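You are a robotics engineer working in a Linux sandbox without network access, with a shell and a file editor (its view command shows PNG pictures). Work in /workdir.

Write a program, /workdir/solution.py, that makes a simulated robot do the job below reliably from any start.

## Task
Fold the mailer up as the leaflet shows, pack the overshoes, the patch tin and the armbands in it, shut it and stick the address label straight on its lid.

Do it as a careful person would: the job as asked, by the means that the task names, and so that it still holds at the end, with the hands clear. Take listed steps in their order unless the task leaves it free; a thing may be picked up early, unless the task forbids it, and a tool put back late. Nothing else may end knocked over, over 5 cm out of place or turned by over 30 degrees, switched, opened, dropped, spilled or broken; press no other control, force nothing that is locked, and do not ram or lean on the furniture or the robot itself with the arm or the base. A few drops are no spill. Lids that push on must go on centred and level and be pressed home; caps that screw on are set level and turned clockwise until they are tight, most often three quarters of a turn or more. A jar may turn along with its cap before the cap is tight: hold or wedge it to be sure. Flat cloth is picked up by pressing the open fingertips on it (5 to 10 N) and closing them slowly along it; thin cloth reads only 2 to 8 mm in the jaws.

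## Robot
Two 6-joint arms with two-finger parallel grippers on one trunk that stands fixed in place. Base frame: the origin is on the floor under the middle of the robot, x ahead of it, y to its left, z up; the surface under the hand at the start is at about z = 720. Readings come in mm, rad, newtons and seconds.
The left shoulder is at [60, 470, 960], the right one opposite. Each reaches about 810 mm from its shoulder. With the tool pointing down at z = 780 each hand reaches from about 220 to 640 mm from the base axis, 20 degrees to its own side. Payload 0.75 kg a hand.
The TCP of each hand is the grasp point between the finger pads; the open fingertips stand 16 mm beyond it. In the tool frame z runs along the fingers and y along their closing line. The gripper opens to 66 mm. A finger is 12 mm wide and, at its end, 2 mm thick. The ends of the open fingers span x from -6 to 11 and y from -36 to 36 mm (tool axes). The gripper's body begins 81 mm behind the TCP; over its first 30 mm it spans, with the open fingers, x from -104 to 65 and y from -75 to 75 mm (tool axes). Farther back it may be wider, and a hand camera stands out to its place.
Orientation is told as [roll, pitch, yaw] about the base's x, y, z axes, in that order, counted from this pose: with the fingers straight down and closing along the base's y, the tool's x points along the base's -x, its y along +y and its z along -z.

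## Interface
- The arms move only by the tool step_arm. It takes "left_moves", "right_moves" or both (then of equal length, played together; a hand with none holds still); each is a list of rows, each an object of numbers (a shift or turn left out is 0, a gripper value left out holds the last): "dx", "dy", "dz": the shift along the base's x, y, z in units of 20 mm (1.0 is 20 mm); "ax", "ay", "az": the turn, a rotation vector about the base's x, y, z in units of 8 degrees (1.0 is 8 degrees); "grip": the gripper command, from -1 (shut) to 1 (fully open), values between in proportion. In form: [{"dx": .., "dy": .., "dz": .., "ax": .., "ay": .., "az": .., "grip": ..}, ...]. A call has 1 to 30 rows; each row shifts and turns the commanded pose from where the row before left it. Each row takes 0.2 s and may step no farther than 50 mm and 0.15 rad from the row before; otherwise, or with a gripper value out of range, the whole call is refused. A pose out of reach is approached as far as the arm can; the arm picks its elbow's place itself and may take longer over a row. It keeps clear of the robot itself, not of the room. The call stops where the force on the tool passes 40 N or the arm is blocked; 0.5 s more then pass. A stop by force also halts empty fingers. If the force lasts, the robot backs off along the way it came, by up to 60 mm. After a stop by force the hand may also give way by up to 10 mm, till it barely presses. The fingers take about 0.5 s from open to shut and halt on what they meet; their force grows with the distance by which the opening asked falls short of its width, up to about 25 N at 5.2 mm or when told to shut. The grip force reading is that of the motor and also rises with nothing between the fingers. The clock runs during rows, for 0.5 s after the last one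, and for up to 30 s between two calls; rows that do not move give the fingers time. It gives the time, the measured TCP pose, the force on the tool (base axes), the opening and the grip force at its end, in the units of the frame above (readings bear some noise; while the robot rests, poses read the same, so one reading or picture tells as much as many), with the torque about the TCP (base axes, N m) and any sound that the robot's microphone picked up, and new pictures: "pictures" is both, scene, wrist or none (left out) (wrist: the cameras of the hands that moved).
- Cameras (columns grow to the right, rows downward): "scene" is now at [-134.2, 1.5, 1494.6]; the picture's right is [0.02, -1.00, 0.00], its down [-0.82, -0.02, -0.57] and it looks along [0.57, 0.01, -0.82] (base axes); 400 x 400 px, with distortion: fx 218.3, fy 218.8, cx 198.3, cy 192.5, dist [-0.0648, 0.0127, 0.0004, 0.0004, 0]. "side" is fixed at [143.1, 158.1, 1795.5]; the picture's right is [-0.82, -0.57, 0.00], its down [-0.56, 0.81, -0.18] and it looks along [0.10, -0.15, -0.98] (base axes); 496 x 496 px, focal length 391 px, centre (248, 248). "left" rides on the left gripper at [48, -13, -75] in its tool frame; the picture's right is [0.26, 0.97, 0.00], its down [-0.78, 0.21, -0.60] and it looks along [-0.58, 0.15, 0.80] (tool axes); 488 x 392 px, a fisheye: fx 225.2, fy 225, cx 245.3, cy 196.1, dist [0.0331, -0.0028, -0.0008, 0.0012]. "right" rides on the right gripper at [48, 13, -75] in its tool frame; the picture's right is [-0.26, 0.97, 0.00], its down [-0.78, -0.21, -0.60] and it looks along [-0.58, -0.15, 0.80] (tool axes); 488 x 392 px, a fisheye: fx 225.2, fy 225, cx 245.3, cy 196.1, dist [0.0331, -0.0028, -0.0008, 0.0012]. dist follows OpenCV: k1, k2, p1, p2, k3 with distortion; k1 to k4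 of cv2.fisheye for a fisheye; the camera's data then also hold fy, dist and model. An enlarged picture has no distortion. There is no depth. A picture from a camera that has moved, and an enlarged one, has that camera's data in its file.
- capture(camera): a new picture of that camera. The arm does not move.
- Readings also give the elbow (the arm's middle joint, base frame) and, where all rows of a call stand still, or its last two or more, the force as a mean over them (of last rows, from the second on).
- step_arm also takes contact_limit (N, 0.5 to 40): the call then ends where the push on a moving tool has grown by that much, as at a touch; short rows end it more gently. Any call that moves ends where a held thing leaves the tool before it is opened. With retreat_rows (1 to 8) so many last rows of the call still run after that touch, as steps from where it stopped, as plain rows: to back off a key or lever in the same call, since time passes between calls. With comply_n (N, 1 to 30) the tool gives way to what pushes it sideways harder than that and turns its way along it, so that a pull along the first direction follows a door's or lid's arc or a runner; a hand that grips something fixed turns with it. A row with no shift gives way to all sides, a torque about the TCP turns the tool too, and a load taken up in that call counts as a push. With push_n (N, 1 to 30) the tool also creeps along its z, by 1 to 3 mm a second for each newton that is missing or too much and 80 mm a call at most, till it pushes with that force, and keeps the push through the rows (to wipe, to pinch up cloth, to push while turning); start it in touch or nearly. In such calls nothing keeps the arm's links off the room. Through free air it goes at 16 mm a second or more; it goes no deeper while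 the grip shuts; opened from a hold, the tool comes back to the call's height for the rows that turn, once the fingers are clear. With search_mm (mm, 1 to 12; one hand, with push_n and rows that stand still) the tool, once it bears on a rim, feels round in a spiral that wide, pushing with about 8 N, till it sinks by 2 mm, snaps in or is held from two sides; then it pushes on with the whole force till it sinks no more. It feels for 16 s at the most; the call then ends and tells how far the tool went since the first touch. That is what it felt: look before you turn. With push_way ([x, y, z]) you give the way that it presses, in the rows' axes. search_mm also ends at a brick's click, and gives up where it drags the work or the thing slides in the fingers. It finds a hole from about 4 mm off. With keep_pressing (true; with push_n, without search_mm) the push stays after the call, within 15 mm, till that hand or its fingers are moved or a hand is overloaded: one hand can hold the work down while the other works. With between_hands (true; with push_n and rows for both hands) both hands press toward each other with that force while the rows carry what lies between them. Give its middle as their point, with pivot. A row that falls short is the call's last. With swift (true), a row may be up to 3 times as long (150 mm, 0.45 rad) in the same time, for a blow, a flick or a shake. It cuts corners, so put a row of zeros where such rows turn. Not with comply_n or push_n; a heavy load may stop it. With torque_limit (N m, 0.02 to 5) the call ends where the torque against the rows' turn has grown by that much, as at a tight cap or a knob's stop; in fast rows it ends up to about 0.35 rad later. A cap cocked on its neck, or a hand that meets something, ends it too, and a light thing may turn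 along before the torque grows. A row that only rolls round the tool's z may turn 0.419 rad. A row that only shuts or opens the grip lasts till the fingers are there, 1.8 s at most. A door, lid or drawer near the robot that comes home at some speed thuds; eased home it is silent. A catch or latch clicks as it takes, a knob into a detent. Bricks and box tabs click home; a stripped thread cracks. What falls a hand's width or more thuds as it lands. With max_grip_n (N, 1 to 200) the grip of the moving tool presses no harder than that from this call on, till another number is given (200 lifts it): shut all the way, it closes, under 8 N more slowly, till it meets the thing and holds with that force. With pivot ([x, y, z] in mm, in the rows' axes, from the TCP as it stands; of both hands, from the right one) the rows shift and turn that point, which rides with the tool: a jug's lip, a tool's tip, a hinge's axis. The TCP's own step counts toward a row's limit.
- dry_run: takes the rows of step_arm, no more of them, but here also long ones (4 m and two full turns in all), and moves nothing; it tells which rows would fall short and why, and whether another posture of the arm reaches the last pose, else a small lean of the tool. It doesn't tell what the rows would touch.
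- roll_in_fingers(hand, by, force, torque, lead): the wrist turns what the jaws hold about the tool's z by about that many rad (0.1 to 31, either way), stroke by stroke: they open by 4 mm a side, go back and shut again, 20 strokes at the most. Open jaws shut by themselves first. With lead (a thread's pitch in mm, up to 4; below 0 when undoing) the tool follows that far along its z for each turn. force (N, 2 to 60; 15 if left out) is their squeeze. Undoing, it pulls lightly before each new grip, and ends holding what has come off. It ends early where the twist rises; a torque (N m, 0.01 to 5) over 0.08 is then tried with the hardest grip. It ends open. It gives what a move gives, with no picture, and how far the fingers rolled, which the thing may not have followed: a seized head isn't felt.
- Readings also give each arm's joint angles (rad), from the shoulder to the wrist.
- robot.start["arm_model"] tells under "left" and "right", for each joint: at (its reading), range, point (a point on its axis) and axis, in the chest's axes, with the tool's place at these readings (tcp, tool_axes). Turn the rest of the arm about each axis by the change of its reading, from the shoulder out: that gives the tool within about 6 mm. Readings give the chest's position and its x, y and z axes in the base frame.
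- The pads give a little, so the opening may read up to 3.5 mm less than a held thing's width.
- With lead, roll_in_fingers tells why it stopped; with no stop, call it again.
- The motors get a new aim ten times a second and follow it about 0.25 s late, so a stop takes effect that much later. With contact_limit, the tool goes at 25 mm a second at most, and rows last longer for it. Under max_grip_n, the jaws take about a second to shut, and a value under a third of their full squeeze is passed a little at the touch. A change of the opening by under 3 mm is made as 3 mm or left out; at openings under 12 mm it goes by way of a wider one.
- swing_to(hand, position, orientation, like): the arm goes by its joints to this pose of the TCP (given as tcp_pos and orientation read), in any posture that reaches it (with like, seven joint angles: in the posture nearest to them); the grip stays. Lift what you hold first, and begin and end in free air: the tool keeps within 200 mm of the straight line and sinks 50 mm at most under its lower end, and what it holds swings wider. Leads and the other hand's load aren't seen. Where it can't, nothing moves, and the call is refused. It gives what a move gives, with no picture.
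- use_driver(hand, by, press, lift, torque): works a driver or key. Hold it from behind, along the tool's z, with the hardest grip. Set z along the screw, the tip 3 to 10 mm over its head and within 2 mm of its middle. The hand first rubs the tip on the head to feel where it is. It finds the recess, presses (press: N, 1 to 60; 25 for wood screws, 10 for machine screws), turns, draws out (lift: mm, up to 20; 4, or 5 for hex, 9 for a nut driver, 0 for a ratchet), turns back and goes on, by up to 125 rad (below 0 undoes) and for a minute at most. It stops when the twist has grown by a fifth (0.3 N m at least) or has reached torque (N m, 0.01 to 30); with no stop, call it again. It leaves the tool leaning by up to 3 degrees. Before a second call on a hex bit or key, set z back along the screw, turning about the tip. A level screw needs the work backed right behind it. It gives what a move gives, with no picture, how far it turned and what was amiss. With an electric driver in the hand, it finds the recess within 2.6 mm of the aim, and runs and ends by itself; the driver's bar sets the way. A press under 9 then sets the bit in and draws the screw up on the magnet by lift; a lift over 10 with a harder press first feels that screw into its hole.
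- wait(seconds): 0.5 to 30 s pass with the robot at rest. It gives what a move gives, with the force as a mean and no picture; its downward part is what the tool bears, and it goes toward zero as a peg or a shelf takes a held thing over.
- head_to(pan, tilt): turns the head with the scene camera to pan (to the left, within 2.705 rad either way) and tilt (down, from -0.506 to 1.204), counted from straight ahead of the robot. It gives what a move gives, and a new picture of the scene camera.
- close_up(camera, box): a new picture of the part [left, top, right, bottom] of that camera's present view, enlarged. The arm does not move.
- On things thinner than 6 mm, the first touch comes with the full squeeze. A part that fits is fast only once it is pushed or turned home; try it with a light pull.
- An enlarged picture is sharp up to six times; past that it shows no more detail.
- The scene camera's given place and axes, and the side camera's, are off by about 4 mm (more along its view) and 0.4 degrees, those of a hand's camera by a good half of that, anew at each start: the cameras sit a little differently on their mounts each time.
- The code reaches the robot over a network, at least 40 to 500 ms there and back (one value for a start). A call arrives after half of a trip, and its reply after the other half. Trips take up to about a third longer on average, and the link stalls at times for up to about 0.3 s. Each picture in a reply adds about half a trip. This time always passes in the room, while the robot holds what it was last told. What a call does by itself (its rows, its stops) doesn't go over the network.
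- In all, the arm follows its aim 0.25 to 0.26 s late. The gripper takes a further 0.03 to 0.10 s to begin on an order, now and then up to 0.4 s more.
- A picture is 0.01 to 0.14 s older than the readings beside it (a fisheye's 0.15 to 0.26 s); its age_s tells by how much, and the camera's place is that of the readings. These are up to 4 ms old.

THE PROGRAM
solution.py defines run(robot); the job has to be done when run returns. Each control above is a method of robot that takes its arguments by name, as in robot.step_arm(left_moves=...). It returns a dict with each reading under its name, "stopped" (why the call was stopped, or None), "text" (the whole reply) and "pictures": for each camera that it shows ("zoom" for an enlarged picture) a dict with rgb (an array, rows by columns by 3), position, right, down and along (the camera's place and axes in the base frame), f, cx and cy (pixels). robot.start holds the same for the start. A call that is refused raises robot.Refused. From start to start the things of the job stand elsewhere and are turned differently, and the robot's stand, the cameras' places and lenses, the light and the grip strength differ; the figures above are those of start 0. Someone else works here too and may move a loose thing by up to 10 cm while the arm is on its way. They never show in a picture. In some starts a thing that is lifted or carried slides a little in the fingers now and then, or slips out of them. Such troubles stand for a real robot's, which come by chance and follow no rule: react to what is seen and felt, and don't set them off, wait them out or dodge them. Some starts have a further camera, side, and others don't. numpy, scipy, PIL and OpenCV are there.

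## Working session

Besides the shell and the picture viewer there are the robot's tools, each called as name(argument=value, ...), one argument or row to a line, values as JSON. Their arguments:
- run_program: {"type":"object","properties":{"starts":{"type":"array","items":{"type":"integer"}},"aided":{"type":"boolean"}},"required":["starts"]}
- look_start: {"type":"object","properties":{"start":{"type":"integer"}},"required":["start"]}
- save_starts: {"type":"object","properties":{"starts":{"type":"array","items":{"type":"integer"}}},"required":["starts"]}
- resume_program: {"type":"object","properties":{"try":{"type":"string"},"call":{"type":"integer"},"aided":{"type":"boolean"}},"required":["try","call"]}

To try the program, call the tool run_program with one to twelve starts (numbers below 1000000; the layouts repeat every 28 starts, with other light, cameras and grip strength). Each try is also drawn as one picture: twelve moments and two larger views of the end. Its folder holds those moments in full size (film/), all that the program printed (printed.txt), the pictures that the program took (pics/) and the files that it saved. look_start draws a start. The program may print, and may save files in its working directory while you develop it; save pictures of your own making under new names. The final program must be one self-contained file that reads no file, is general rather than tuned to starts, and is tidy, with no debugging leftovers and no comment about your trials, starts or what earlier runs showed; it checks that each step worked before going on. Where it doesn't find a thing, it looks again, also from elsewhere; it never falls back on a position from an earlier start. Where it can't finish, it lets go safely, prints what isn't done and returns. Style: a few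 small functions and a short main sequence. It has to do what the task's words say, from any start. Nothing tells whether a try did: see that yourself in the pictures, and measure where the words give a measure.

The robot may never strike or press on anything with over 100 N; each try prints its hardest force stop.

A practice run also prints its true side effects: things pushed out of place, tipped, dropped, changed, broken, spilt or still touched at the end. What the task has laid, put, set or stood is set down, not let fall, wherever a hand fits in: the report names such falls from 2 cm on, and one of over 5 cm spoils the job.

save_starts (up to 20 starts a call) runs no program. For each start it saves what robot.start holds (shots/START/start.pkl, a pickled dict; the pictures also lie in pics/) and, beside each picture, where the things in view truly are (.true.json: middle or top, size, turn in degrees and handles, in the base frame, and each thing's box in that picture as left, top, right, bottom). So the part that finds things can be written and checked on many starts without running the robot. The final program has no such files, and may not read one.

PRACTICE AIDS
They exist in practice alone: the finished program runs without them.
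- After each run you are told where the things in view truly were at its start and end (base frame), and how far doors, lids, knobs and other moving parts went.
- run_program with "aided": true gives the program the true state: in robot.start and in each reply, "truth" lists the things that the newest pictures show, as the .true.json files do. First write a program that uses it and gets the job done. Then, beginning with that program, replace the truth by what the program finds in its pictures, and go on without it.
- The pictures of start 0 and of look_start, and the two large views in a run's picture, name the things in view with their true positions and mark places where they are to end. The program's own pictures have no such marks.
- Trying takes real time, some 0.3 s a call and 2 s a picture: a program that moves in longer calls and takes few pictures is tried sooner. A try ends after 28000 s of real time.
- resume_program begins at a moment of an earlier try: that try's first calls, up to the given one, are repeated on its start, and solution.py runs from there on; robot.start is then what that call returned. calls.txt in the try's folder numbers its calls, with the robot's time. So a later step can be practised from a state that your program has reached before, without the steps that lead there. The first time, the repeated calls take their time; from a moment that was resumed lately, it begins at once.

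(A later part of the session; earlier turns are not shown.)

```bash
cd /workdir; cat src/d_box.py src/k_main.py src/dev.py
```

```text
# ---------------------------------------------------------------- the mailer's panels

MID = 1.5       # height of the card's middle above the table


def both_halves(half):
    return half + [(-u, v) for u, v in half[::-1]]


def make_panels():
    """Each panel: its parent, a point on its crease, the crease's axis, and its outline as it lies flat."""
    panels = {
        "base": (None, (0, 0), (1, 0), both_halves([(93.3, -54), (93.3, 54)])),
        "front": ("base", (0, -54), (-1, 0), both_halves([(5.2, -107.1), (9.1, -111.1), (11.2, -116.7), (90, -116.7), (90, -54)])),
        "back": ("base", (0, 54), (1, 0), both_halves([(90, 54), (90, 117)])),
        "lid": ("back", (0, 117), (1, 0), both_halves([(82.3, 117), (82.3, 221.5)])),
        "flap": ("lid", (0, 221.5), (1, 0), both_halves([(77.2, 221.5), (77.1, 256.7), (75.6, 263.9), (71.7, 270.1), (64, 276), (55.8, 277.8)]))}
    ear = [(90, 57), (135.5, 57), (139.3, 61.1), (139.3, 98.7), (114.8, 113), (90, 114.7)]
    sides = {
        "front ear": ("front", 90, [(u, -v) for u, v in ear]),
        "back ear": ("back", 90, ear),
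        "wing": ("lid", 82.3, [(82.3, 119), (90.5, 120.6), (99.4, 124.3), (108, 130), (118.2, 139.8), (127.6, 151.5), (135.6, 164),
                               (135.5, 195.5), (82.3, 214.7)]),
        "outer": ("base", 93.3, [(93.3, -55.4), (156.6, -55.4), (156.6, 55.4), (93.3, 55.4)]),
        "top": ("outer", 156.6, [(156.6, -51.2), (163.2, -51), (163.2, 51), (156.6, 51.2)]),
        "inner": ("top", 163.2, [(163.2, -51), (223.5, -48), (223.5, 48), (163.2, 51)])}
    for hand, s in SIDE.items():
        for name, (parent, u, outline) in sides.items():
            panels[f"{hand} {name}"] = (parent if parent in panels else f"{hand} {parent}", (s * u, 0), (0, -s),
                                        [(s * a, b) for a, b in outline])
    return panels


PANELS = make_panels()


def panel_poses(place, angles):
    """For each panel, the frame that takes its flat coordinates (w = 0 on the card's middle) into the room."""
    poses = {"base": (place[0] + place[1] @ vec(0, 0, MID), place[1])}
    for name, (parent, point, axis, _) in PANELS.items():
        if parent:
            p, R = poses[parent]
            fold = turn(np.radians(angles.get(name, 0.0)) * vec(*axis, 0))
            poses[name] = p + R @ (vec(*point, 0) - fold @ vec(*point, 0)), R @ fold
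    return poses


MIRROR = np.diag([1.0, -1.0, 1.0])
OTHER = {"left": "right", "right": "left"}


def spot(rig, hand, point, aim, finger=0, opening=None):
    """Fingertip pose at a point of the mailer, told as for the right hand and mirrored for the left.

    aim is as for tool(), with the lid's direction as azimuth 0; finger (1 or -1) puts that finger's inner edge there."""
    s, (at, B) = SIDE[hand], place_of(*rig.blank)
    R = aim if np.ndim(aim) == 2 else tool(*aim)
    R = rot_z(np.radians(rig.blank[2] + 90)) @ (R if s == 1 else MIRROR @ R @ MIRROR)
    opening = rig.arms[hand].opening if opening is None else opening
    return at + B @ (vec(*point) * [s, 1, 1]) - R[:, 1] * s * finger * opening / 2, R


def arc(radius, angle, behind=0.0):
    """Distance from a crease and height of a point on a panel that has been raised by an angle."""
    a = np.radians(angle)
    return radius * np.cos(a) + behind * np.sin(a), MID + radius * np.sin(a) - behind * np.cos(a)


def on_panel(name, angles, u, v, w=0.0):
    """Point of a right-hand panel in the mailer's frame, and the panel's turn in the axes of an aim."""
    p, R = panel_poses(place_of(0, 0, 0, 0), angles)[name]
    return p + R @ vec(u, v, w), rot_z(-np.pi / 2) @ R @ rot_z(np.pi / 2)


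def shifted(pose, by):
    return pose[0] + by, pose[1]


def pushing(pose, force):
    return pose[0], pose[1], force


def pressing(pose, newtons):
    return pushing(pose, vec(0, 0, -newtons))


def touching(rig, hand, u, v, aim):
    """Pose of shut fingertips that rest on the flat card."""
    p, R = spot(rig, hand, (u, v, 3), aim)
    return p + [0, 0, 5 * abs(R[2, 0]) + 2.5 * abs(R[2, 1])], R


def press(rig, newtons, **poses):
    """Come down on these poses from above and press."""
    rig.move(**{hand: [shifted(pose, vec(0, 0, z)) for z in (22, 5)] for hand, pose in poses.items()})
    rig.move(step=6, free=False, **{hand: [pressing(pose, 2), pressing(pose, newtons)] for hand, pose in poses.items()})


def backed(pose, mm):
    return shifted(pose, -mm * pose[1][:, 2])


def leave(rig, hand, back=0.0, up=0.0):
    """Draw a hand back along its fingers and upward, and take it aside."""
    rig.move(step=15, **{hand: shifted(backed(rig.arms[hand].pose(), back), vec(0, 0, up))})
    rig.swing(**{hand: spot(rig, hand, (265, -40, 200), (0, 0, 60))})


def hold(rig, hand, u, v, aim, newtons=12.0):
    """Press the card to the table with shut fingertips."""
    rig.grip(**{hand: 0})
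    approach(rig, lambda: {hand: shifted(backed(touching(rig, hand, u, v, aim), 50), vec(0, 0, 70))})
    press(rig, newtons, **{hand: touching(rig, hand, u, v, aim)})


def room(rig, place, outline, things=None):
    """How far an outline at a place stays from things, each told as x, y, yaw, length and width."""
    at, B = place_of(*place)
    points = outline @ B[:2, :2].T + at[:2]
    gaps = []
    for x, y, yaw, length, width in things or rig.obstacles.values():
        off = np.abs((points - [x, y]) @ rot_z(np.radians(yaw))[:2, :2]) - [length / 2, width / 2]
        gaps.append((np.linalg.norm(np.maximum(off, 0), axis=1) + np.minimum(off.max(1), 0)).min())
    return min(gaps)


def best_place(rig, wish, reach, outline, turns=6):
    """The place near a wished one that leaves an outline most room."""
    def worth(place):
        off = np.abs(place - wish)
        return np.interp(room(rig, place, outline), (-200, 10, 25), (-200, 10, 15)) - off @ [0.15, 0.04, 0.4] - 0.35 * max(0, off[1] - 70)
    return max((wish + [x, y, yaw] for x in range(reach[0], reach[1] + 1, 8) for y in range(-160, 200, 4)
                for yaw in range(-turns, turns + 1, 3)), key=worth)


def firm_point(rig, hand):
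    """A point of the flat blank on a hand's own side, well away from its cuts."""
    def depth(point):
        return min(14, max(cv2.pointPolygonTest(np.float32(panel[3]), tuple(point), True) for panel in PANELS.values()))
    B = place_of(*rig.blank)[1]
    return max(((B.T @ vec(x, -y * SIDE[hand], 0))[:2] for y in (105, 115, 90, 125, 80) for x in (75, 85, 95, 65)), key=depth)


def footprint(rig):
    """Points round the mailer's panels where these are near the table."""
    poses = panel_poses(place_of(0, 0, 0, 0), rig.angles)
    points = np.vstack([put(rim(np.array(PANELS[name][3], float), 10.0), pose)[0] for name, pose in poses.items()])
    return points[points[:, 2] < 25, :2]


def route(rig, goal):
    """Places along which the mailer can be slid to a goal with most room."""
    def through(by):
        return np.vstack([np.linspace(rig.blank, by, 5)[1:], np.linspace(by, goal, 5)[1:]])

    def worth(by):
        return np.mean([min(room(rig, place, outline), 15) for place in through(by)]) - 0.01 * np.abs(by - middle).sum()

    middle, outline = (rig.blank + goal) / 2, footprint(rig)
    return through(max((vec(middle[0] + x, middle[1] + y, yaw) for x in range(-30, 31, 15) for y in range(-45, 46, 15)
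                        for yaw in (rig.blank[2], middle[2], goal[2])), key=worth))


def taken_along(rig, pose, places):
    """The poses of a hand that goes with the mailer to these places."""
    at, B = place_of(*rig.blank)
    return [(p + R @ B.T @ (pose[0] - at), R @ B.T @ pose[1]) for p, R in (place_of(*place) for place in places)]


def drag(rig, goal):
    """Slide the flat mailer to a place with the shut fingertips of both hands."""
    def tips():
        at, B = place_of(*rig.blank)
        return {hand: (at + B @ vec(*firm_point(rig, hand), 3), tool(0, 0, -90 * s)) for hand, s in SIDE.items()}

    rig.grip(left=0, right=0)
    approach(rig, lambda: {hand: shifted(pose, vec(0, 0, 100)) for hand, pose in tips().items()})
    start, places = tips(), route(rig, goal)
    note('route', goal, [round(room(rig, place, footprint(rig))) for place in places])
    ways = {hand: [(p, start[hand][1]) for p, _ in taken_along(rig, start[hand], places)] for hand in SIDE}
    press(rig, 5, **start)
    first = {hand: rig.arms[hand].pose()[0] - start[hand][0] for hand in SIDE}
    rig.move(step=8, free=False, **{hand: [pressing(pose, 5) for pose in way] for hand, way in ways.items()})
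    for _ in range(2):
        lag = {hand: (way[-1][0] + first[hand] - rig.arms[hand].pose()[0]) * [1, 1, 0] for hand, way in ways.items()}
        if max(np.linalg.norm(d) for d in lag.values()) > 3:
            rig.move(step=5, free=False, **{hand: pressing(shifted(rig.arms[hand].goal, lag[hand]), 5) for hand in SIDE})
    rig.move(step=10, **{hand: [shifted(rig.arms[hand].pose(), vec(0, 0, z)) for z in (3, 100)] for hand in SIDE})
    rig.blank = np.array(goal, float)


def lift(rig, hand, height=40.0):
    """Raise a hand straight up from where it is."""
    rig.move(step=10, **{hand: shifted(rig.arms[hand].pose(), vec(0, 0, height))})


def pry(rig, name, v, upto):
    """Raise a flat wing or ear of the left half by pushing on its edge, while the right hand holds the card and pushes back."""
    crease, edge = PANELS[name][3][0][0], min(u for u, _ in PANELS[name][3])
    arm, held = rig.arms["left"], rig.arms["right"].goal

    def at(d, z):
        return spot(rig, "left", (d - crease, v, z), (90, 12, 0), -1)

    def squeeze(step, *way):
        rig.move(step, False, left=[pushing(pose, share * push) for pose, share in way],
                 right=[pushing(held, load(held) - 0.6 * share * push) for _, share in way])

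    for _ in range(5):
        if rig.angle(name) > 12:
            break
        radius = crease - edge
        push = 11 * unit((held[0] - at(radius, 0)[0]) * [1, 1, 0])
        rig.move(left=[at(radius + 7, 30), at(radius + 7, 6)])
        unloaded, start = arm.gap, at(radius - 1, 0)
        rig.move(step=3, free=False, left=[pressing(at(radius + 7, 0), 1.2), pressing(start, 1.2), pushing(start, 0.3 * push - [0, 0, 1.2])])
        for share in (1, 1.15, 1.3, 1.45):
            squeeze(3, (start, share))
            if arm.gap - unloaded > 1.8:
                break
        note('push', where(rig, 'left', -1), round(arm.gap - unloaded, 1), share)
        squeeze(2, *[(at(*arc(radius - 1, angle, 1.5)), share) for angle in (5, 10, 15)])
        note('15', where(rig, 'left', -1), round(arm.gap - unloaded, 1))
        squeeze(4, *[(at(*arc(radius - 1, angle, 2)), part * share) for angle, part in zip(np.linspace(22, upto, 4), (0.8, 0.65, 0.5, 0.4))])
        rep(rig,'pried','left',-1)
        squeeze(8, *[(at(*arc(radius + 10, angle)), 0) for angle in (upto - 8, 25)], (at(radius + 25, 50), 0))
        look(rig, name)
    need(rig, name, 12)


def pinch(rig, hand, what, thickness=2.0):
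    """Shut a hand, and make sure that it has card between its fingers."""
    rig.grip(**{hand: 0})
    if not 0.45 * thickness < rig.arms[hand].gap < thickness + 4:
        raise Trouble(f"the {hand} hand has missed the {what}")
# ---------------------------------------------------------------- the job

# the steps in their order: what each does, its function with its arguments, and the creases that it moves
STEPS = [
    ("stand the back wall up", (stand_back_wall,), ("back", "left wing")),
    ("stand the front wall up", (stand_front_wall,), ("front", "left front ear")),
    *[(f"fold the {hand} back ear in", (fold_back_ear, hand), (f"{hand} back ear",)) for hand in ("right", "left")],
    *[(f"fold the {hand} side", (fold_side, hand), ("front", f"{hand} front ear", f"{hand} outer", f"{hand} top"))
      for hand in ("left", "right")],
    *[(f"pack the {name}", (pack, name), ()) for name in GOODS],
    *[(f"fold the {hand} wing in", (fold_lid_side, hand), ("flap", f"{hand} wing")) for hand in ("left", "right")],
    ("shut the lid", (shut_lid,), ()),
    ("take the label", (take_label,), ()),
    ("lay the label on the lid", (lay_label,), ()),
    ("press the label on", (rub_label,), ()),
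    ("see that the lid stays shut", (keep_shut,), ()),
    ("see that the label is straight", (check_label,), ())]


def withdraw(rig):
    """Let go of the card and take both hands to rest, the more open one first."""
    for hand in sorted(SIDE, key=lambda hand: -rig.arms[hand].gap // 12):
        arm = rig.arms[hand]
        tip, axes = arm.pose()
        if tip[2] < TABLE + 180 or axes[2, 2] > -0.8:
            try:
                rig.work(**{hand: arm.pose()})
                if 0.8 < arm.gap < 60 and hand not in rig.taken:
                    rig.grip(**{hand: 66 if tip[2] < TABLE + 30 else max(36, arm.opening)})
                rig.work(step=10, **{hand: [shifted(backed(arm.pose(), back), vec(0, 0, up)) for back, up in ((35, 5), (50, 70))]})
            except Trouble:
                pass
        rig.swing(**{hand: REST[hand]})


def attempt(rig, words, step, creases):
    """Do a step; if it goes wrong, let go, see how things stand and do what is left of it."""
    for again in range(4):
        try:
            if again:
                withdraw(rig)
                look(rig, *creases)
            return step[0](rig, *step[1:])
        except Trouble as why:
            print(f"Trying to {words}: {why}."); note('AGAIN', caller_of(why), why)
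    raise Trouble("it did not work in four tries")


def give_up(rig):
    """Put back what a hand still carries, and leave the work alone."""
    try:
        withdraw(rig)
        for hand, pose in list(rig.taken.items()):
            rig.swing(**{hand: shifted(pose, vec(0, 0, 90))})
            rig.work(**{hand: shifted(pose, vec(0, 0, 2))})
            rig.grip(**{hand: 66 if hand == "left" else 20})
            del rig.taken[hand]
            withdraw(rig)
    except Trouble as why:
        print(f"Could not withdraw: {why}.")


def main(robot):
    rig, left = Rig(robot), list(STEPS)
    try:
        survey(rig); checkpoint(rig, 'survey')
        while left:
            attempt(rig, *left[0])
            left.pop(0); checkpoint(rig, f's{len(STEPS) - len(left)}')
        withdraw(rig)
        print("The mailer is folded, packed, shut and labelled.")
    except Exception as why:
        note(traceback.format_exc())
        give_up(rig)
        print(f"Stopped: {why}. Not done: " + "; ".join(words for words, _, _ in left) + ".")
# ---------------------------------------------------------------- development harness
import pickle, time, traceback, os, copy
np.set_printoptions(precision=1, suppress=True, linewidth=200)
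LOG = []; NOTE = []
def note(*a):
    NOTE.append(f"[{BASE + len(LOG)}] " + " ".join(str(x) for x in a))
BASE = 0
class Recorder:
    def __init__(s, robot):
        global AIDED; AIDED = 'truth' in robot.start
        s._r = robot; s.start = robot.start; s.Refused = robot.Refused
    def __getattr__(s, name):
        def f(**kw):
            t = time.time(); r = getattr(s._r, name)(**kw)
            LOG.append((name, kw, r, time.time() - t))
            extra = [l for l in r['text'].split('\n') if not l.startswith(('left_', 'right_', 'time', 'chest', 'head', 'left joints', 'right joints', 'taken', 'truth', 'stops so far')) and 'of its own' not in l]
            if extra: note('  TEXT', [e[:75] for e in extra])
            return r
        return f
def dev_save():
    pickle.dump([(n, k, {a: b for a, b in r.items() if a != 'pictures'}, t) for n, k, r, t in LOG], open('log.pkl', 'wb')); pickle.dump((LOOKS, WRIST), open('looks.pkl', 'wb')); open('notes.txt', 'w').write('\n'.join(NOTE) + '\n')
def checkpoint(rig, name):
    r = rig.robot; rig.robot = None
    pickle.dump((BASE + len(LOG), rig.__dict__ | {'arms': {h: a.__dict__ for h, a in rig.arms.items()}}), open(f'cp_{name}.pkl', 'wb')); rig.robot = r
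    note('CHECKPOINT', name)
def restore(robot, run, name):
    global BASE
    BASE, d = pickle.load(open(f'/workdir/runs/{run}/cp_{name}.pkl', 'rb'))
    rig = Rig.__new__(Rig); rig.clicks = 0; rig.taken = {}; rig.gains = {}; rig.tray = vec(390, 15, -90); rig.__dict__.update(d); rig.robot = robot
    for h, a in d['arms'].items():
        arm = Arm.__new__(Arm); arm.bent = np.zeros(6); arm.sure = False; arm.__dict__.update(a); rig.arms[h] = arm
    return rig
def dbg(rig, point, half=130, cam='side', tag=''):
    """debug picture; also notes the truth"""
    if cam == 'side':
        pic = rig.side; u, v = project(pic, point); w = max(42, pic['f'] * half / ((point - pic['position']) @ pic['along']))
        u, v = np.clip([u, v], w, 496 - w)
        r = rig.call('close_up', camera='side', box=[int(u - w), int(v - w), int(u + w), int(v + w)])
    else:
        scene_zoom(rig, point, half); r = LOG[-1][2]
    note(tag, truth_line(r))
    return r
def truth_line(r):
    T = r.get('truth') or []
    sh = lambda n: ''.join(w[0].upper() if w in ('left', 'right') else w[:2] for w in n.split()[1:])
    return ' '.join([f"{sh(t['name'])}={t['now']:.0f}" for t in T if 'now' in t and abs(t['now']) > 0.6] + [f"{t['name']}@{t['centre']},{t['yaw']},{t.get('tilt')}" for t in T if t['name'] == 'mailer'])
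def true_state(rig, tag=None, half=150, given=None):
    """box pose (calibrated frame) and hinge angles from the truth of a side zoom"""
    r = {'truth': given} if given else dbg(rig, vec(*rig.blank[:2], 760), half, tag=tag or '')
    if given: note(tag, truth_line(r))
    T = {t['name']: t for t in r['truth']}
    piv = {'mailer': (0, 0), 'mailer front wall': (0, -54), 'mailer back wall': (0, 54), 'mailer left outer wall': (-93.3, 0), 'mailer right outer wall': (93.3, 0)}
    have = [n for n in piv if n in T]
    if 'mailer' in T:
        m = T['mailer']
        f = lambda x: np.r_[np.concatenate([(rot_z(np.radians(x[2]))[:2, :2] @ piv[n] + x[:2] - np.array(T[n].get('pivot', T[n]['centre'])[:2])) for n in have]), x[2] - m['yaw']]
        x = least_squares(f, np.r_[m['centre'][:2], m['yaw']]).x
        if not hasattr(rig, 'true_off'): rig.true_off = rig.blank - x; note('true_off', rig.true_off)
        rig.blank = x + rig.true_off
    rig.true_things = getattr(rig, 'true_things', {}) | {t[0]: t for t in true_things(r['truth'])}
    rig.true = getattr(rig, 'true', {}) | {TRUE_NAMES[n[7:]]: t['now'] for n, t in T.items() if 'now' in t}
    return rig.true
TRUE_NAMES = {'front wall': 'front', 'back wall': 'back', 'lid': 'lid', 'tuck flap': 'flap'}
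for _h in SIDE:
    for _a, _b in (('front ear',) * 2, ('back ear',) * 2, ('lid wing', 'wing'), ('outer wall', 'outer'), ('wall top', 'top'), ('inner wall', 'inner')):
        TRUE_NAMES[f'{_h} {_a}'] = f'{_h} {_b}'
PARTS = {'rail': ((-26, -75, -127), (19, 75, -95)), 'd405': ((-112, -23, -152), (-58, 23, -100)), 'mount': ((-58, -15, -166), (-24, 15, -116)),
         'fish': ((33, -24, -104), (61, 24, -80)), 'stalk': ((16, -21, -126), (56, 21, -101)), 'motor': ((-32, -37, -186), (24, 37, -127)), 'wrist': ((-38, -36, -250), (30, 36, -186))}
def _surf(lo, hi, d=12):
    g = np.stack(np.meshgrid(*[np.linspace(a, b, max(2, int((b - a) / d) + 1)) for a, b in zip(lo, hi)], indexing='ij'), -1).reshape(-1, 3)
    return g[((g == lo) | (g == hi)).any(1)]
PART_PTS = {k: _surf(*v) for k, v in PARTS.items()}
def finger_pts(gap, s):
    out = []
    for d in list(np.arange(0, 71, 3.5)) + [82, 95]:
        e = min(d, 68)
        for x in np.linspace(-4.85 - .36 * e, 4.85 + .2 * e, 4):
            for y in (min(.1 * d, 7), 2.5 + .42 * e): out.append((x, s * (gap / 2 + y), -d))
    return np.array(out)
def box_dist(P, lo, hi):
    q = np.abs(P - (np.array(lo) + hi) / 2) - (np.array(hi) - lo) / 2
    return np.linalg.norm(np.maximum(q, 0), axis=-1) + np.minimum(q.max(-1), 0)
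def poly_dist(P, poly):
    A = np.array(poly, float); B = np.roll(A, -1, 0); d = B - A
    w = P[:, None, :2] - A; t = np.clip((w * d).sum(-1) / (d * d).sum(-1), 0, 1)
    e = np.linalg.norm(w - t[..., None] * d, axis=-1).min(1)
    cross = ((A[:, 1] > P[:, None, 1]) != (B[:, 1] > P[:, None, 1])) & (P[:, None, 0] < A[:, 0] + w[..., 1] * d[:, 0] / (d[:, 1] + 1e-9))
    return np.hypot(np.where(cross.sum(1) % 2, 0, e), np.maximum(np.abs(P[:, 2]) - 1.5, 0))
def clearances(poses, gaps, qs=None, panels=None, things=(), fingers=False, only=None, far=30):
    """poses: hand -> fingertip pose. Returns sorted list of (distance, what)"""
    out = []; W = {}
    for h, (p, R) in poses.items():
        W[h] = {k: v @ R.T + p for k, v in PART_PTS.items()}
        W[h]['finger'] = np.vstack([finger_pts(gaps[h], s) for s in (1, -1)]) @ R.T + p
        if qs and qs.get(h) is not None:
            pts = chain(h, qs[h])[2]; d = unit(pts[3] - pts[2]); a = unit(np.cross(d, [0, 0, 1])); b = np.cross(d, a)
            W[h]['fore'] = np.array([pts[2] + t * (pts[3] - pts[2]) + 36 * (i * a + j * b) for t in np.linspace(0, 1, 16) for i, j in ((1, 0), (-1, 0), (0, 1), (0, -1), (.8, .8), (-.8, .8), (.8, -.8), (-.8, -.8))])
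    pc = {n: (p + R @ vec(*np.mean(PANELS[n][3], 0), 0), np.linalg.norm(np.array(PANELS[n][3]) - np.mean(PANELS[n][3], 0), axis=1).max()) for n, (p, R) in (panels or {}).items()}
    for h in (only or poses):
        for k, P in W[h].items():
            m = P.mean(0); rad = np.linalg.norm(P - m, axis=1).max() + far
            if k != 'finger': out.append((P[:, 2].min() - TABLE, f'{h} {k}-table'))
            if m[0] - rad < 182 and m[2] - rad < 835: out.append((box_dist(P, (-400, -700, 773), (182, 700, 835)).min(), f'{h} {k}-deck'))
            if m[0] + rad > 575: out.append((np.maximum(np.maximum((575 - P[:, 0]) * .875 + (P[:, 2] - 720) * .485, P[:, 2] - 995), np.abs(P[:, 1] - 40) - 290).min(), f'{h} {k}-leaflet'))
            for n, c, size, yaw in things:
                if P[:, 2].min() < c[2] + size[2] / 2 + far and np.linalg.norm(m - c) < rad + np.linalg.norm(size) / 2:
                    out.append((box_dist((P - c) @ rot_z(np.radians(yaw)), -np.array(size) / 2, np.array(size) / 2).min(), f'{h} {k}-{n}'))
            if panels and (fingers or k != 'finger'):
                for n, (p, R) in panels.items():
                    if np.linalg.norm(m - pc[n][0]) < rad + pc[n][1]:
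                        L = (P - p) @ R; L = L[np.abs(L[:, 2]) < far + 2]
                        if len(L): out.append((poly_dist(L, PANELS[n][3]).min(), f'{h} {k}-{n}'))
            for o, (p, R) in poses.items():
                if o != h and np.linalg.norm(m - p + 125 * R[:, 2]) < rad + 135:
                    L = (P - p) @ R
                    for k2, (lo, hi) in PARTS.items(): out.append((box_dist(L, lo, hi).min(), f'{h} {k}-{o} {k2}'))
    if len(poses) == 2 and np.linalg.norm(poses['left'][0] - poses['right'][0]) < 200:
        out.append((np.linalg.norm(W['left']['finger'][::3, None] - W['right']['finger'][None, ::3], axis=-1).min(), 'finger-finger'))
    return sorted(out)
def true_things(T):
    out = []
    for t in T:
        if t['name'] in ('overshoes', 'patch tin', 'armbands', 'small order board', 'label feeder'): out.append((t['name'], np.array(t['centre']), t['size'], t['yaw']))
    return out
FINGERS = True
def caller():
    import sys
    f = sys._getframe(2); st = []; sw = f.f_code.co_name == 'swing'
    while f:
        if f.f_code.co_name not in ('_checked', 'move', 'swing', 'run', '<module>', 'settle', 'one', 'f') and 'sol' in f.f_code.co_filename: st.append(f'{f.f_code.co_name}:{f.f_lineno}')
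        f = f.f_back
    return '<'.join(st[:2]) + (' swing' if sw else '')
_play = Rig.play
def _checked(self, full, jaws={}):
    worst = {}; who = caller(); paths = {h: [q for q, _ in P] for h, P in full.items()}
    n = len(next(iter(paths.values())))
    for k in sorted(set(list(range(0, n, 2)) + [n - 1])):
        qs = {h: paths[h][k] if h in paths else a.q for h, a in self.arms.items()}
        for d, w in clearances({h: a.pose(qs[h]) for h, a in self.arms.items()}, {h: a.opening + (jaws.get(h, a.opening) - a.opening) * k / n for h, a in self.arms.items()}, qs, panels=panel_poses(place_of(*self.blank), self.angles) if hasattr(self,'angles') and self.blank is not None else None, things=list(getattr(self, 'true_things', {}).values()), only=list(paths), far=8, fingers=who.endswith('swing'))[:3]:
            if d < 6 and not ('finger-' in w and w.split('-')[1] in ('overshoes', 'patch tin', 'armbands', 'small order board')): worst[w] = min(worst.get(w, 99), round(d))
    for h, P in paths.items():
        m = min(abs(q[4]) for q in P)
        if m < 0.15: worst[h + ' q5'] = round(float(m), 2)
    if worst: note('  CLEAR', who, {k.replace('right','R').replace('left','L'): v for k, v in worst.items()})
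    return _play(self, full, jaws)
if globals().get("CHECK", False): Rig.play = _checked
def where(rig, hand, finger=0):
    a = rig.arms[hand]; p, R = a.pose(); at, B = place_of(*rig.blank)
    return B.T @ (p + R[:, 1] * SIDE[hand] * finger * a.gap / 2 - at) * [SIDE[hand], 1, 1]
AIDED = False; WRIST = []; LOOKS = []; REP = True
def true_now(r):
    T = {t['name']: t for t in r.get('truth') or []}
    return T, {TRUE_NAMES[n[7:]]: t['now'] for n, t in T.items() if 'now' in t}
def rep(rig, tag, hand=None, finger=0, half=230):
    if hand: note(tag, where(rig, hand, finger), rig.arms[hand].force, round(rig.arms[hand].gap, 1))
    if AIDED and REP: scene_zoom(rig, vec(*rig.blank[:2], 770), 260); note('     ', truth_line(LOG[-1][2]))
def seen(rig, last, doubt, unsure):
    r = LOG[-1][2]; T, A = true_now(r); off = ''
    if 'mailer' in T:
        m = np.r_[T['mailer']['centre'][:2], T['mailer']['yaw']]
        if not hasattr(rig, 'true_off'): rig.true_off = rig.blank - m
        off = (rig.blank - m - rig.true_off).round()
        note('      ', truth_line(r))
    names = list(unsure) + [k for k in (('lid', 'flap') if is_tray(rig) else ('back', 'front')) if k not in unsure and (is_tray(rig) or rig.angles.get(k, 0) > 5)]
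    note('SEE', caller().split('<')[-1].split(':')[0], rig.blank.round(), 'moved', (rig.blank - last).round(), 'err', off, 'doubt', round(doubt), *[f"{k}:{rig.angles[k]:.0f}/{A.get(k, '')}" for k in names])
    pic = nudged(r['pictures']['zoom'], rig.scene_error)
    LOOKS.append(dict(call=BASE + len(LOG), where=caller(), pic=pic, last=last, blank=rig.blank.copy(), angles=dict(rig.angles), true=A, unsure=unsure, doubt=doubt, off=off))

_joints = Arm.joints
def _joints2(self, pose, near=None):
    q = _joints(self, pose, near); e = np.degrees(apart(self.pose(q), pose)[1])
    if e > 6: note('  CLEAR', caller(), {self.hand[0].upper() + ' leant': -round(e)})
    return q
Arm.joints = _joints2

def label_truth(rig, tag):
    if not AIDED: return
    scene_zoom(rig,vec(*rig.arms['right'].pose()[0][:2],790) if 'pe' in str(tag) or 'pin' in str(tag) else vec(*rig.blank[:2],790),100); r=LOG[-1][2]
    note(tag,[(t['centre'],t['yaw'],t['tilt'],t.get('foot_top_z')) for t in r.get('truth') or [] if t['name']=='address label'],truth_line(r))
def caller_of(e): return '>'.join(f'{f.name}:{f.lineno}' for f in [f for f in traceback.extract_tb(e.__traceback__) if f.name not in('move','swing','joints','<dictcomp>','<module>','one','play','work','_joints2')][-3:])

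def go_on(robot, run, name, first, last=None):
    """resume: steps first..last (1-based) from a checkpoint"""
    rig = restore(Recorder(robot), run, name)
    try:
        for k in range(first - 1, last or len(STEPS)):
            attempt(rig, *STEPS[k]); checkpoint(rig, f's{k + 1}')
        print('DONE')
    except Exception as e: print(caller_of(e), repr(e)[:150]); note(traceback.format_exc())
    finally: dev_save()
```

```bash
cd /workdir; cat src/e_look.py src/h_pack.py; cat /tmp/places.py
```

```text
# ---------------------------------------------------------------- seeing how the mailer stands

def cut_edges(name):
    """The sides of a panel that are cuts and not creases."""
    outline = np.array(PANELS[name][3], float)
    creases = [(point, axis) for own, (parent, point, axis, _) in PANELS.items() if parent and name in (own, parent)]
    sides = np.stack([outline, np.roll(outline, -1, 0)], 1)
    return sides[[all(np.abs((side - point) @ [axis[1], axis[0]]).max() > 0.1 for point, axis in creases) for side in sides]]


CUTS = {name: cut_edges(name).reshape(-1, 2) for name in PANELS}


def draw_mailer(pic, place, angles):
    """Where a picture would show the card's faces, at twice its size; cut edges show the card's core."""
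    shapes = []
    for name, (p, R) in panel_poses(place_of(*place), angles).items():
        face, cuts = np.array(PANELS[name][3]) @ R[:, :2].T + p, CUTS[name] @ R[:, :2].T + p
        sight = face.mean(0) - pic["position"]
        shapes.append((sight @ pic["along"], len(face), np.vstack([face - MID * np.sign(sight @ R[:, 2]) * R[:, 2], cuts])))
    shapes.sort(key=lambda shape: -shape[0])
    pixels = np.round(16 * (2 * project(pic, np.vstack([shape[2] for shape in shapes])) + 0.5)).astype(np.int32)
    image = np.zeros(2 * np.array(pic["rgb"].shape[:2]), np.uint8)
    for depth, corners, points in shapes:
        own, pixels = pixels[:len(points)], pixels[len(points):]
        cv2.polylines(image, list(own[corners:].reshape(-1, 2, 2)), False, 0, max(1, round(5 * pic["f"] / depth)), shift=4)
        cv2.fillPoly(image, [own[:corners]], 255, shift=4)
    return image


def as_seen_in(other, pic, image):
    """An image that belongs to another picture from the same place, redrawn for this picture."""
    rows, columns = np.indices(pic["rgb"].shape[:2])
    rays = np.stack([(columns - pic["cx"]) / pic["f"], (rows - pic["cy"]) / pic["f"], np.ones_like(rows)], -1)
    at = project(other, other["position"] + 1000 * rays @ np.array([pic[k] for k in AXES]))
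    return cv2.remap(image, at.astype(np.float32), None, cv2.INTER_LINEAR)


def wood_level(pic):
    """How bright the table is in a picture."""
    rgb = smooth(pic)
    return np.percentile(np.r_[rgb[tealness(rgb) < -0.2][:, 0], 150], 60)


def is_tray(rig):
    return rig.angle("right inner") > 80


def card_in(rig, pic):
    """Where a picture shows card, and where it tells anything: not on the black arms or the leaflet's drawings."""
    rgb, near = smooth(pic), np.ones((5, 5))
    teal, green = tealness(rgb), rgb[..., 1] - rgb[..., 0]
    card = np.uint8(teal > 0.07)
    edge = cv2.morphologyEx(card, cv2.MORPH_GRADIENT, near)
    card = np.where(edge, 2 * green > cv2.dilate(green, near) + cv2.erode(green, near), card)
    dark = (np.abs(teal + 0.02) < 0.11) & (rgb[..., 1] < 0.8 * wood_level(pic))
    hidden = cv2.dilate(cv2.morphologyEx(np.uint8(dark), cv2.MORPH_OPEN, near), near)
    if is_tray(rig):
        at, B = place_of(*rig.blank)
        middle = vec((-70, -47, 65), (70, -47, 65), (70, 47, 65), (-70, 47, 65), (70, -47, 30), (-70, -47, 30)) @ B.T + at
        cv2.fillConvexPoly(hidden, cv2.convexHull(np.int32(project(pic, middle))), 1)
    return np.float32(card), np.float32(1 - np.maximum(hidden, as_seen_in(rig.leaflet, pic, rig.drawings)))


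class Sight:
    """A picture of the mailer, to be explained by its place and the angles of some of its creases."""

    def __init__(self, rig, pic, names):
        self.pic, self.names, self.angles = pic, names, rig.angles
        self.card, self.known = card_in(rig, pic)
        self.guess = np.r_[rig.blank, [rig.angle(name) for name in names]]
        self.spread = np.r_[20, 20, 8, [10] * len(names)]
        self.pixel = (vec(*rig.blank[:2], TABLE) - pic["position"]) @ pic["along"] / pic["f"]

    def misfit(self, x, coarse):
        drawn = draw_mailer(self.pic, x[:3], {**self.angles, **dict(zip(self.names, x[3:]))})
        off = (cv2.resize(drawn, self.card.shape[::-1], interpolation=cv2.INTER_AREA) / np.float32(255) - self.card) * self.known
        off = cv2.GaussianBlur(cv2.resize(off, None, fx=1 / coarse, fy=1 / coarse, interpolation=cv2.INTER_AREA), (0, 0), 1.0)
        return np.r_[off.ravel() * np.float32(coarse * self.pixel / 3), np.float32((x - self.guess) / self.spread)]

    def cost(self, x, coarse=1):
        off = self.misfit(x, coarse)
        return off @ off

    def refine(self, x, levels, count):
        """Fit the first few values, from coarse to fine."""
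        for coarse in levels:
            off = self.misfit(x, coarse)
            steps = np.diag(np.r_[1, 1, 0.4, [1.5] * len(self.names)])[:count] * coarse**0.7
            slope = np.stack([self.misfit(x + step, coarse) - self.misfit(x - step, coarse) for step in steps]) / 2
            for _ in range(3):
                x = x - np.clip(np.linalg.solve(slope @ slope.T, slope @ off), -4, 4) @ steps
                off = self.misfit(x, coarse)
        return x

    def scan(self, x, k):
        """Try a crease at every angle."""
        return min((np.r_[x[:k], angle, x[k + 1:]] for angle in np.r_[x[k], -10:130:5]), key=lambda x: self.cost(x, 2))


def explain(rig, pic, unsure, reach):
    """Take the mailer's place, within a reach, and its angles from a picture; gives how much of it stays unexplained."""
    loose = [name for name in ("back", "front") if rig.angle(name) > 5]
    if is_tray(rig):
        loose = ["lid", "flap"] if rig.angle("lid") < 70 else []
    names = list(unsure) + [name for name in loose if name not in unsure]
    sight = Sight(rig, pic, names)
    shifts = [np.r_[x, y, yaw, [0] * len(names)] for x in range(-reach, reach + 1, 24) for y in range(-reach, reach + 1, 24)
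              for yaw in range(-reach // 4, reach // 4 + 1, 10)]
    nearest = min(sight.guess + shifts, key=lambda x: sight.cost(x, 10))
    fits = []
    for x, levels in ((sight.guess, ()), (sight.guess, (8, 5)), (nearest, (20, 20, 10, 10, 5))):
        x = sight.refine(x, levels, 3)
        for k in range(len(unsure)):
            x = sight.scan(x, 3 + k)
        fits.append(sight.refine(x, (4, 2, 2), len(x)))
    x = sight.refine(min(fits, key=sight.cost), (1,), len(x))
    rig.blank, rig.angles = x[:3], {**rig.angles, **dict(zip(names, x[3:]))}
    return sight.cost(x)


def mailer_picture(rig, margin):
    """An enlarged picture of the head's camera with all of the mailer in it."""
    poses = panel_poses(place_of(*rig.blank), rig.angles)
    points = np.vstack([np.array(PANELS[name][3]) @ R[:, :2].T + p for name, (p, R) in poses.items()])
    low, high = points.min(0), points.max(0)
    return scene_zoom(rig, (low + high) / 2, max(high - low) / 2 + margin)


def look(rig, *unsure):
    """See where the mailer is and how far these creases are folded; gives how far it is from where it was taken to be."""
    before, angles = rig.blank, rig.angles
    for reach in (0, 120, 0):
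        last = rig.blank
        doubt = explain(rig, mailer_picture(rig, 45 + reach), unsure, reach)
        seen(rig, last, doubt, unsure)
        if doubt < 250 and np.linalg.norm(rig.blank - last) < 30:
            break
    if doubt > 600:
        rig.blank, rig.angles = before, angles
        raise Trouble("the mailer does not look as it should")
    return np.linalg.norm((rig.blank - before) * [1, 1, 2])


def need(rig, crease, least):
    """Make sure that a crease has been seen to stand at least at an angle."""
    if rig.angle(crease) < least:
        raise Trouble(f"the {crease} crease stands at only {rig.angle(crease):.0f} degrees")


def approach(rig, poses):
    """Swing hands to poses that go with the mailer, and anew if it has been moved meanwhile."""
    for _ in range(4):
        rig.swing(**poses())
        if look(rig) < 15:
            return
    raise Trouble("the mailer does not keep still")


# ---------------------------------------------------------------- finding the other things

FEEDER_TOP = TABLE + 75
BOARD = TABLE + 9
DECK = vec(182, 0, 835)     # the front edge of the robot's own deck, which hides some of the table
LABEL_EDGES = rim(oblong(60, 80), 3.0)


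def is_wood(rgb):
    return tealness(rgb) < -0.14


def is_pale(pic, rgb):
    return (np.abs(tealness(rgb) + 0.03) < 0.09) & (rgb[..., 2] > 0.75 * wood_level(pic))


def over_deck(pic, points):
    """Which points the head's camera sees over the deck."""
    ray, edge = points - pic["position"], DECK - pic["position"]
    return ray[..., 0] * edge[2] < (edge[0] + 8) * ray[..., 2]


def light_to_dark(deep, inner, outer, far):
    return (inner - outer)[..., 2] / 15 * (far[..., 2] < 0.75 * inner[..., 2]) * (np.abs(tealness(inner) + 0.03) < 0.12)


def heading(R):
    return np.degrees(np.arctan2(R[1, 0], R[0, 0]))


def label_in(pic, points, yaws, droop=0.0):
    """The label's place on a level grid, by its edges; it may droop to its left. None if it does not show."""
    def pose(x):
        return vec(x[0], x[1], points[0, 0, 2]), rot_z(np.radians(x[2])) @ turn(np.radians([x[3], x[4], 0]))

    pale = cv2.morphologyEx(np.uint8(is_pale(pic, colours(pic, points))), cv2.MORPH_CLOSE, disc(4))
    place, match = search(points, 2.0 * pale - 1, oblong(60, 80), yaws, 8)
    x, _, count = fit_edges(lambda x: [(pic, *put(LABEL_EDGES, pose(x)))], np.r_[place, 0, -droop], [5, 5, 6] + [0.1 + droop / 4] * 2,
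                            (12, 6, 3, 2), light_to_dark)
    note('label', x, round(match, 2), round(count / LABEL_EDGES.shape[1], 2))
    return x[:3] if match > 0.4 and count > 0.5 * LABEL_EDGES.shape[1] else None


def views_of(rig, hand, middle, half):
    """Pictures of a part of the table: from the head, then from two places of a hand."""
    yield scene_zoom(rig, middle, half)
    for aside in (70, -70):
        rig.grip(**{hand: 66})
        rig.swing(**{hand: (middle + [-50, aside, 190], tool(0, 0, 0))})
        pic = hand_look(rig, hand)
        rig.swing(**{hand: REST[hand]})
        yield pic


def find_label(rig):
    """The place of the label on its feeder, with its free end toward the robot."""
    middle = vec(420, -330, FEEDER_TOP)
    for pic in views_of(rig, "right", middle, 290):
        place = label_in(pic, grid(middle, (230, 280), 2, FEEDER_TOP), range(-180, 0, 3))
        if place is not None:
            return place
    raise Trouble("the label is not to be seen")


def find_board(rig):
    middle = vec(430, 420, BOARD)
    pic, points = scene_zoom(rig, middle, 330), grid(middle, (280, 320), 4, BOARD)
    rgb = colours(pic, points)
    pale = cv2.morphologyEx(np.uint8(is_pale(pic, rgb)), cv2.MORPH_CLOSE, disc(9))
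    return search(points, np.where(pale, 1.0, -1.0 * is_wood(rgb)), oblong(150, 270), range(0, 180, 3), 15)[0]


def find_leaflet(rig):
    """The middle of the strip of table behind the leaflet's foot; notes where its drawings show."""
    pic, points = scene_zoom(rig, vec(690, 40, 850), 470), grid((660, 40), (170, 480), 5, TABLE)
    card = cv2.dilate(draw_mailer(pic, rig.blank, rig.angles)[::2, ::2], disc(3))
    rig.leaflet, rig.drawings = pic, cv2.dilate(np.uint8((tealness(smooth(pic)) > 0.05) & (card == 0)), disc(2))
    table = is_wood(colours(pic, points)) | (sample(card, project(pic, points)) > 0)
    return search(points, 1.0 - 2 * table, oblong(100, 420), range(-30, 31, 2), 25)[0]


def survey(rig):
    """Find the mailer, and what it and the hands have to keep clear of, each as x, y, yaw, length and width."""
    for pan in (0.0, 0.0, 0.15, -0.15):
        rig.blank = calibrate(rig, pan)
        if rig.blank is not None:
            break
    else:
        raise Trouble("the flat mailer is not to be seen")
    label = find_label(rig)
    at, B = place_of(*label)
    rig.obstacles = {"leaflet": (*find_leaflet(rig), 100, 420), "board": (*find_board(rig), 150, 270), "label": (*label, 60, 80),
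                     "feeder": (*(at + 43 * B[:, 1])[:2], label[2], 120, 118)}
    rig.tray = best_place(rig, vec(390, 10, -90), (0, 0), vec((190, -70), (190, -30), (190, 10), (-120, 0)), 0)
    note(rig.obstacles, rig.tray)


def is_good(name, pic, rgb):
    """Where a thing's own colours show, on a grid of 2 mm."""
    r, g, b = np.moveaxis(rgb, -1, 0)
    if name == "patch tin":
        return (g < 0.68 * r) & (b > 0.72 * g) & (r > 0.4 * wood_level(pic))
    if name == "armbands":
        return (g - b > 2.5 * np.abs(r - g)) & (b < 0.72 * g)
    dark = (np.abs(tealness(rgb) + 0.03) < 0.11) & (g < 0.58 * wood_level(pic))
    logo = cv2.morphologyEx(np.uint8((g > 0.62 * r) & (g < 0.92 * r) & (b < 0.62 * g)), cv2.MORPH_OPEN, disc(2))
    logo &= cv2.morphologyEx(np.uint8(dark), cv2.MORPH_CLOSE, disc(10))
    return (dark | (logo > 0)) & (cv2.dilate(logo, disc(24)) > 0)


def good_in(name, pic, points, yaws, frame=(np.zeros(3), np.eye(3))):
    """A thing's place on a grid of 2 mm that lies in a frame at half its height, and how well it fits."""
    length, width = GOODS[name][:2]
    own = seen = True
    for z in (-7, 7):
        level = (points + [0, 0, z]) @ frame[1].T + frame[0]
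        rgb = np.where(("model" in pic or over_deck(pic, level)[..., None]), colours(pic, level), np.nan)
        seen = seen & np.isfinite(rgb[..., 0])
        mask = cv2.morphologyEx(np.uint8(binary_fill_holes(is_good(name, pic, rgb))), cv2.MORPH_OPEN, disc(1))
        own = own & cv2.morphologyEx(mask, cv2.MORPH_CLOSE, disc(9), borderValue=0)
    round_one = 24 * np.stack([rot_z(a)[:2, 0] for a in np.linspace(0, 2 * np.pi, 24)])
    outline, yaws = (round_one, [0]) if length == width else (oblong(length, width), yaws)
    place, match = search(points, (2.0 * own - 1) * seen, outline, yaws, 10)
    return place, match * (4 * own.sum() > 0.3 * length * width)


def find_good(rig, name):
    middle = vec(420, 300, BOARD + 8)
    for pic in views_of(rig, "left", middle, 400):
        place, match = good_in(name, pic, grid(middle, (270, 390), 2, middle[2]), range(0, 180, 6))
        note('found', name, place, round(match, 2)); WRIST.append((name, pic, None, 0, place))
        if match > 0.25:
            return place
    raise Trouble(f"the {name} cannot be found")


def good_at_hand(rig, name, height):
    """The place of a thing whose middle is at a height, as the left hand sees it below or between its fingers."""
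    pic = hand_look(rig, "left")
    p, R = rig.arms["left"].pose()
    at, B = place_of(*p[:2], heading(R), height)
    place, match = good_in(name, pic, grid((0, 0), (100, 80), 2, 0), range(-90, 90, 2), (at, B))
    note('at hand', name, place, round(match, 2)); WRIST.append((name, pic, (at, B), rig.arms["left"].gap, place))
    if match < 0.3:
        raise Trouble(f"the hand does not see the {name}")
    return np.r_[(at + B @ vec(*place[:2], 0))[:2], heading(R) + place[2]]
# ---------------------------------------------------------------- the goods

# length and width of each thing, and its place in the mailer: how far to the left, and the height of what it lies on
GOODS = {"overshoes": (85, 48, -24, 3), "patch tin": (48, 48, -28, 20), "armbands": (60, 36, 33, 3)}


def over_good(place, azimuth, z):
    """Pose of a hand whose jaws close across an azimuth, leant as the standing lid asks for."""
    return vec(*place[:2], z), tool(azimuth, 11, azimuth + 180)


def best_azimuth(rig, name, place):
    """The way round a thing that leaves the left hand and its wrist most room."""
    at, B = place_of(*rig.blank)
    tall = [(DECK[0] - 100, 0, 0, 200, 1400), rig.obstacles["leaflet"], (*(at + 55 * B[:, 1])[:2], rig.blank[2], 272, 30)]
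    outline = vec((-140, 24), (-140, -24), (-45, 76), (-45, -76), (0, 76), (0, -76), (45, 24), (45, -24))

    def worth(azimuth):
        p, R = over_good(place, azimuth, BOARD + 4)
        q = joints_for("left", p - R @ TIP, R)
        if q is None:
            return -999
        return min(40, 150 * np.minimum(q - LIMITS[0], LIMITS[1] - q).min(), room(rig, (*place[:2], azimuth), outline, tall)) - 3 * q[5]
    return max(place[2] + np.arange(0, 360, 30 if name == "patch tin" else 180), key=worth)


def holds(rig, name):
    return "left" in rig.taken and abs(rig.arms["left"].gap + 1.5 - GOODS[name][1]) < 4


def in_mailer(rig, place):
    return room(rig, place, vec((0, 0)), [(*rig.blank, 170, 105)]) < -10


def pick(rig, name, place):
    """Take a thing by its sides with the left hand."""
    floor = BOARD if room(rig, place, vec((0, 0)), [rig.obstacles["board"]]) < 5 else TABLE
    azimuth = best_azimuth(rig, name, place)
    rig.grip(left=66)
    rig.swing(left=over_good(place, azimuth, floor + 110))
    for _ in range(3):
        rig.move(left=over_good(place, azimuth, floor + 50))
        before, place = place, good_at_hand(rig, name, floor + 8)
        twist = 0 if name == "patch tin" else (place[2] - azimuth + 90) % 180 - 90
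        azimuth += twist
        if np.linalg.norm(place[:2] - before[:2]) > 40 or abs(twist) > 30:
            raise Trouble(f"the {name} has been moved")
        if np.linalg.norm(place[:2] - before[:2]) < 10 and abs(twist) < 12:
            break
    rig.move(left=over_good(place, azimuth, floor + 28))
    rig.settle("left", within=2)
    rig.move(step=8, left=over_good(place, azimuth, floor + 4))
    rig.grip(left=0)
    note('grasp', azimuth, rig.miss('left'), rig.arms['left'].gap)
    rig.taken["left"] = rig.arms["left"].goal
    if not holds(rig, name):
        rig.taken.clear()
        raise Trouble(f"the {name} is not held well")
    rig.move(step=10, left=over_good(place, azimuth, floor + 110))


def lay(rig, name):
    """Lay the thing that the left hand holds in its place in the mailer."""
    _, width, left, floor = GOODS[name]

    def inside(u, v, z):
        return spot(rig, "left", (u, v, z), (0, 11, 180))

    approach(rig, lambda: {"left": inside(260, -30, 125)})
    rig.move(step=15, left=[inside(150, -30, 110), inside(left, -20, 95), inside(left, 0, 75)])
    rig.settle("left", within=2)
    if not holds(rig, name):
        raise Trouble(f"the {name} is not in the hand")
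    tip = rig.arms["left"].pose()[0]
    slid = (good_at_hand(rig, name, tip[2] + 4)[:2] - tip[:2]) @ place_of(*rig.blank)[1][:2, 1]
    v = 2 - np.clip(slid, -20, 12)
    rig.move(step=10, left=[inside(left, v, 72), inside(left, v, floor + 16)])
    rig.work(step=4, left=pressing(inside(left, v, floor + 4), 3))
    rep(rig,('laid',slid),'left')
    rig.work(left=rig.arms["left"].pose())
    rig.grip(left=width + 8)
    rig.taken.clear()
    rig.move(step=12, left=[inside(left, v - 4, floor + 25), inside(left, -5, 75)])
    place = good_at_hand(rig, name, TABLE + floor + 8)
    note('lies', place_of(*rig.blank)[1][:2,:2].T @ (place[:2]-rig.blank[:2]), (place[2]-rig.blank[2])%180)
    rig.move(step=12, left=[inside(left, -20, 95), inside(150, -30, 110), inside(260, -30, 125)])
    if not in_mailer(rig, place):
        raise Trouble(f"the {name} is not in the mailer")


def pack(rig, name):
    """Put a thing into the mailer, from wherever it is now."""
    if not holds(rig, name):
        rig.taken.clear()
        rig.swing(**REST)
        fetch_tray(rig)
        place = find_good(rig, name)
        if in_mailer(rig, place):
            return
        pick(rig, name, place)
    lay(rig, name)
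exec(open('/workdir/tools/off.py').read())
sys.path.insert(0,'/workdir/tools')
from layouts import things
import time
S2={'back':85,'front':50,'left back ear':90,'right back ear':90}
S5={'back':90,'front':90,'left back ear':90,'right back ear':90,'left front ear':90,'left outer':90,'left top':90,'left inner':90}
for s in range(28):
    T,o=things(s); rig=mkrig((300,0,-90))
    l=T['address label']; b=o['small order board']; f=o['label feeder']
    rig.obstacles={'board':(*b[1][:2],b[3],b[2][0],b[2][1]),'label':(*l['centre'][:2],l['yaw'],60,80),'feeder':(*f[1][:2],f[3],120,118),'leaflet':(670,0,0,100,620)}
    out=[]; t=time.time()
    def go(p):
        r=route(rig,p); fp=footprint(rig); out.append(f'{p.astype(int)} {min(room(rig,x,fp) for x in r):3.0f}'); rig.blank=p
    rig.blank=best_place(rig,vec(302,0,-90),(0,16),np.vstack([footprint(rig),[(-185,165),(-185,195)]]))
    rig.angles={'back':55}; go(best_place(rig,vec(385,0,-90),(0,0),footprint(rig)))
    rig.angles=S5; go(place_for_side(rig,'right'))
    th=[f,('label',vec(*l['centre']),(60,80,1),l['yaw'])]
    c=[]
    for u,v,z,lean in ((240,-22,130,38),(240,-22,45,38),(226,-22,20,38),(206,-22,18,38),(190,-10,28,30)):
        p=spot(rig,'right',(u,v,z),leaning(lean,0),-1,60)
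        c+=[x for x in clear(rig,{'right':p},{'right':60},things=th,fingers=False,n=6) if any(k in x[1] for k in ('feeder','label','deck'))]
    d={}
    for x,w in c: d[w[6:]]=min(d.get(w[6:],99),x)
    print(s,' | '.join(out),{k:v for k,v in d.items() if v<22},round(time.time()-t,1))
```

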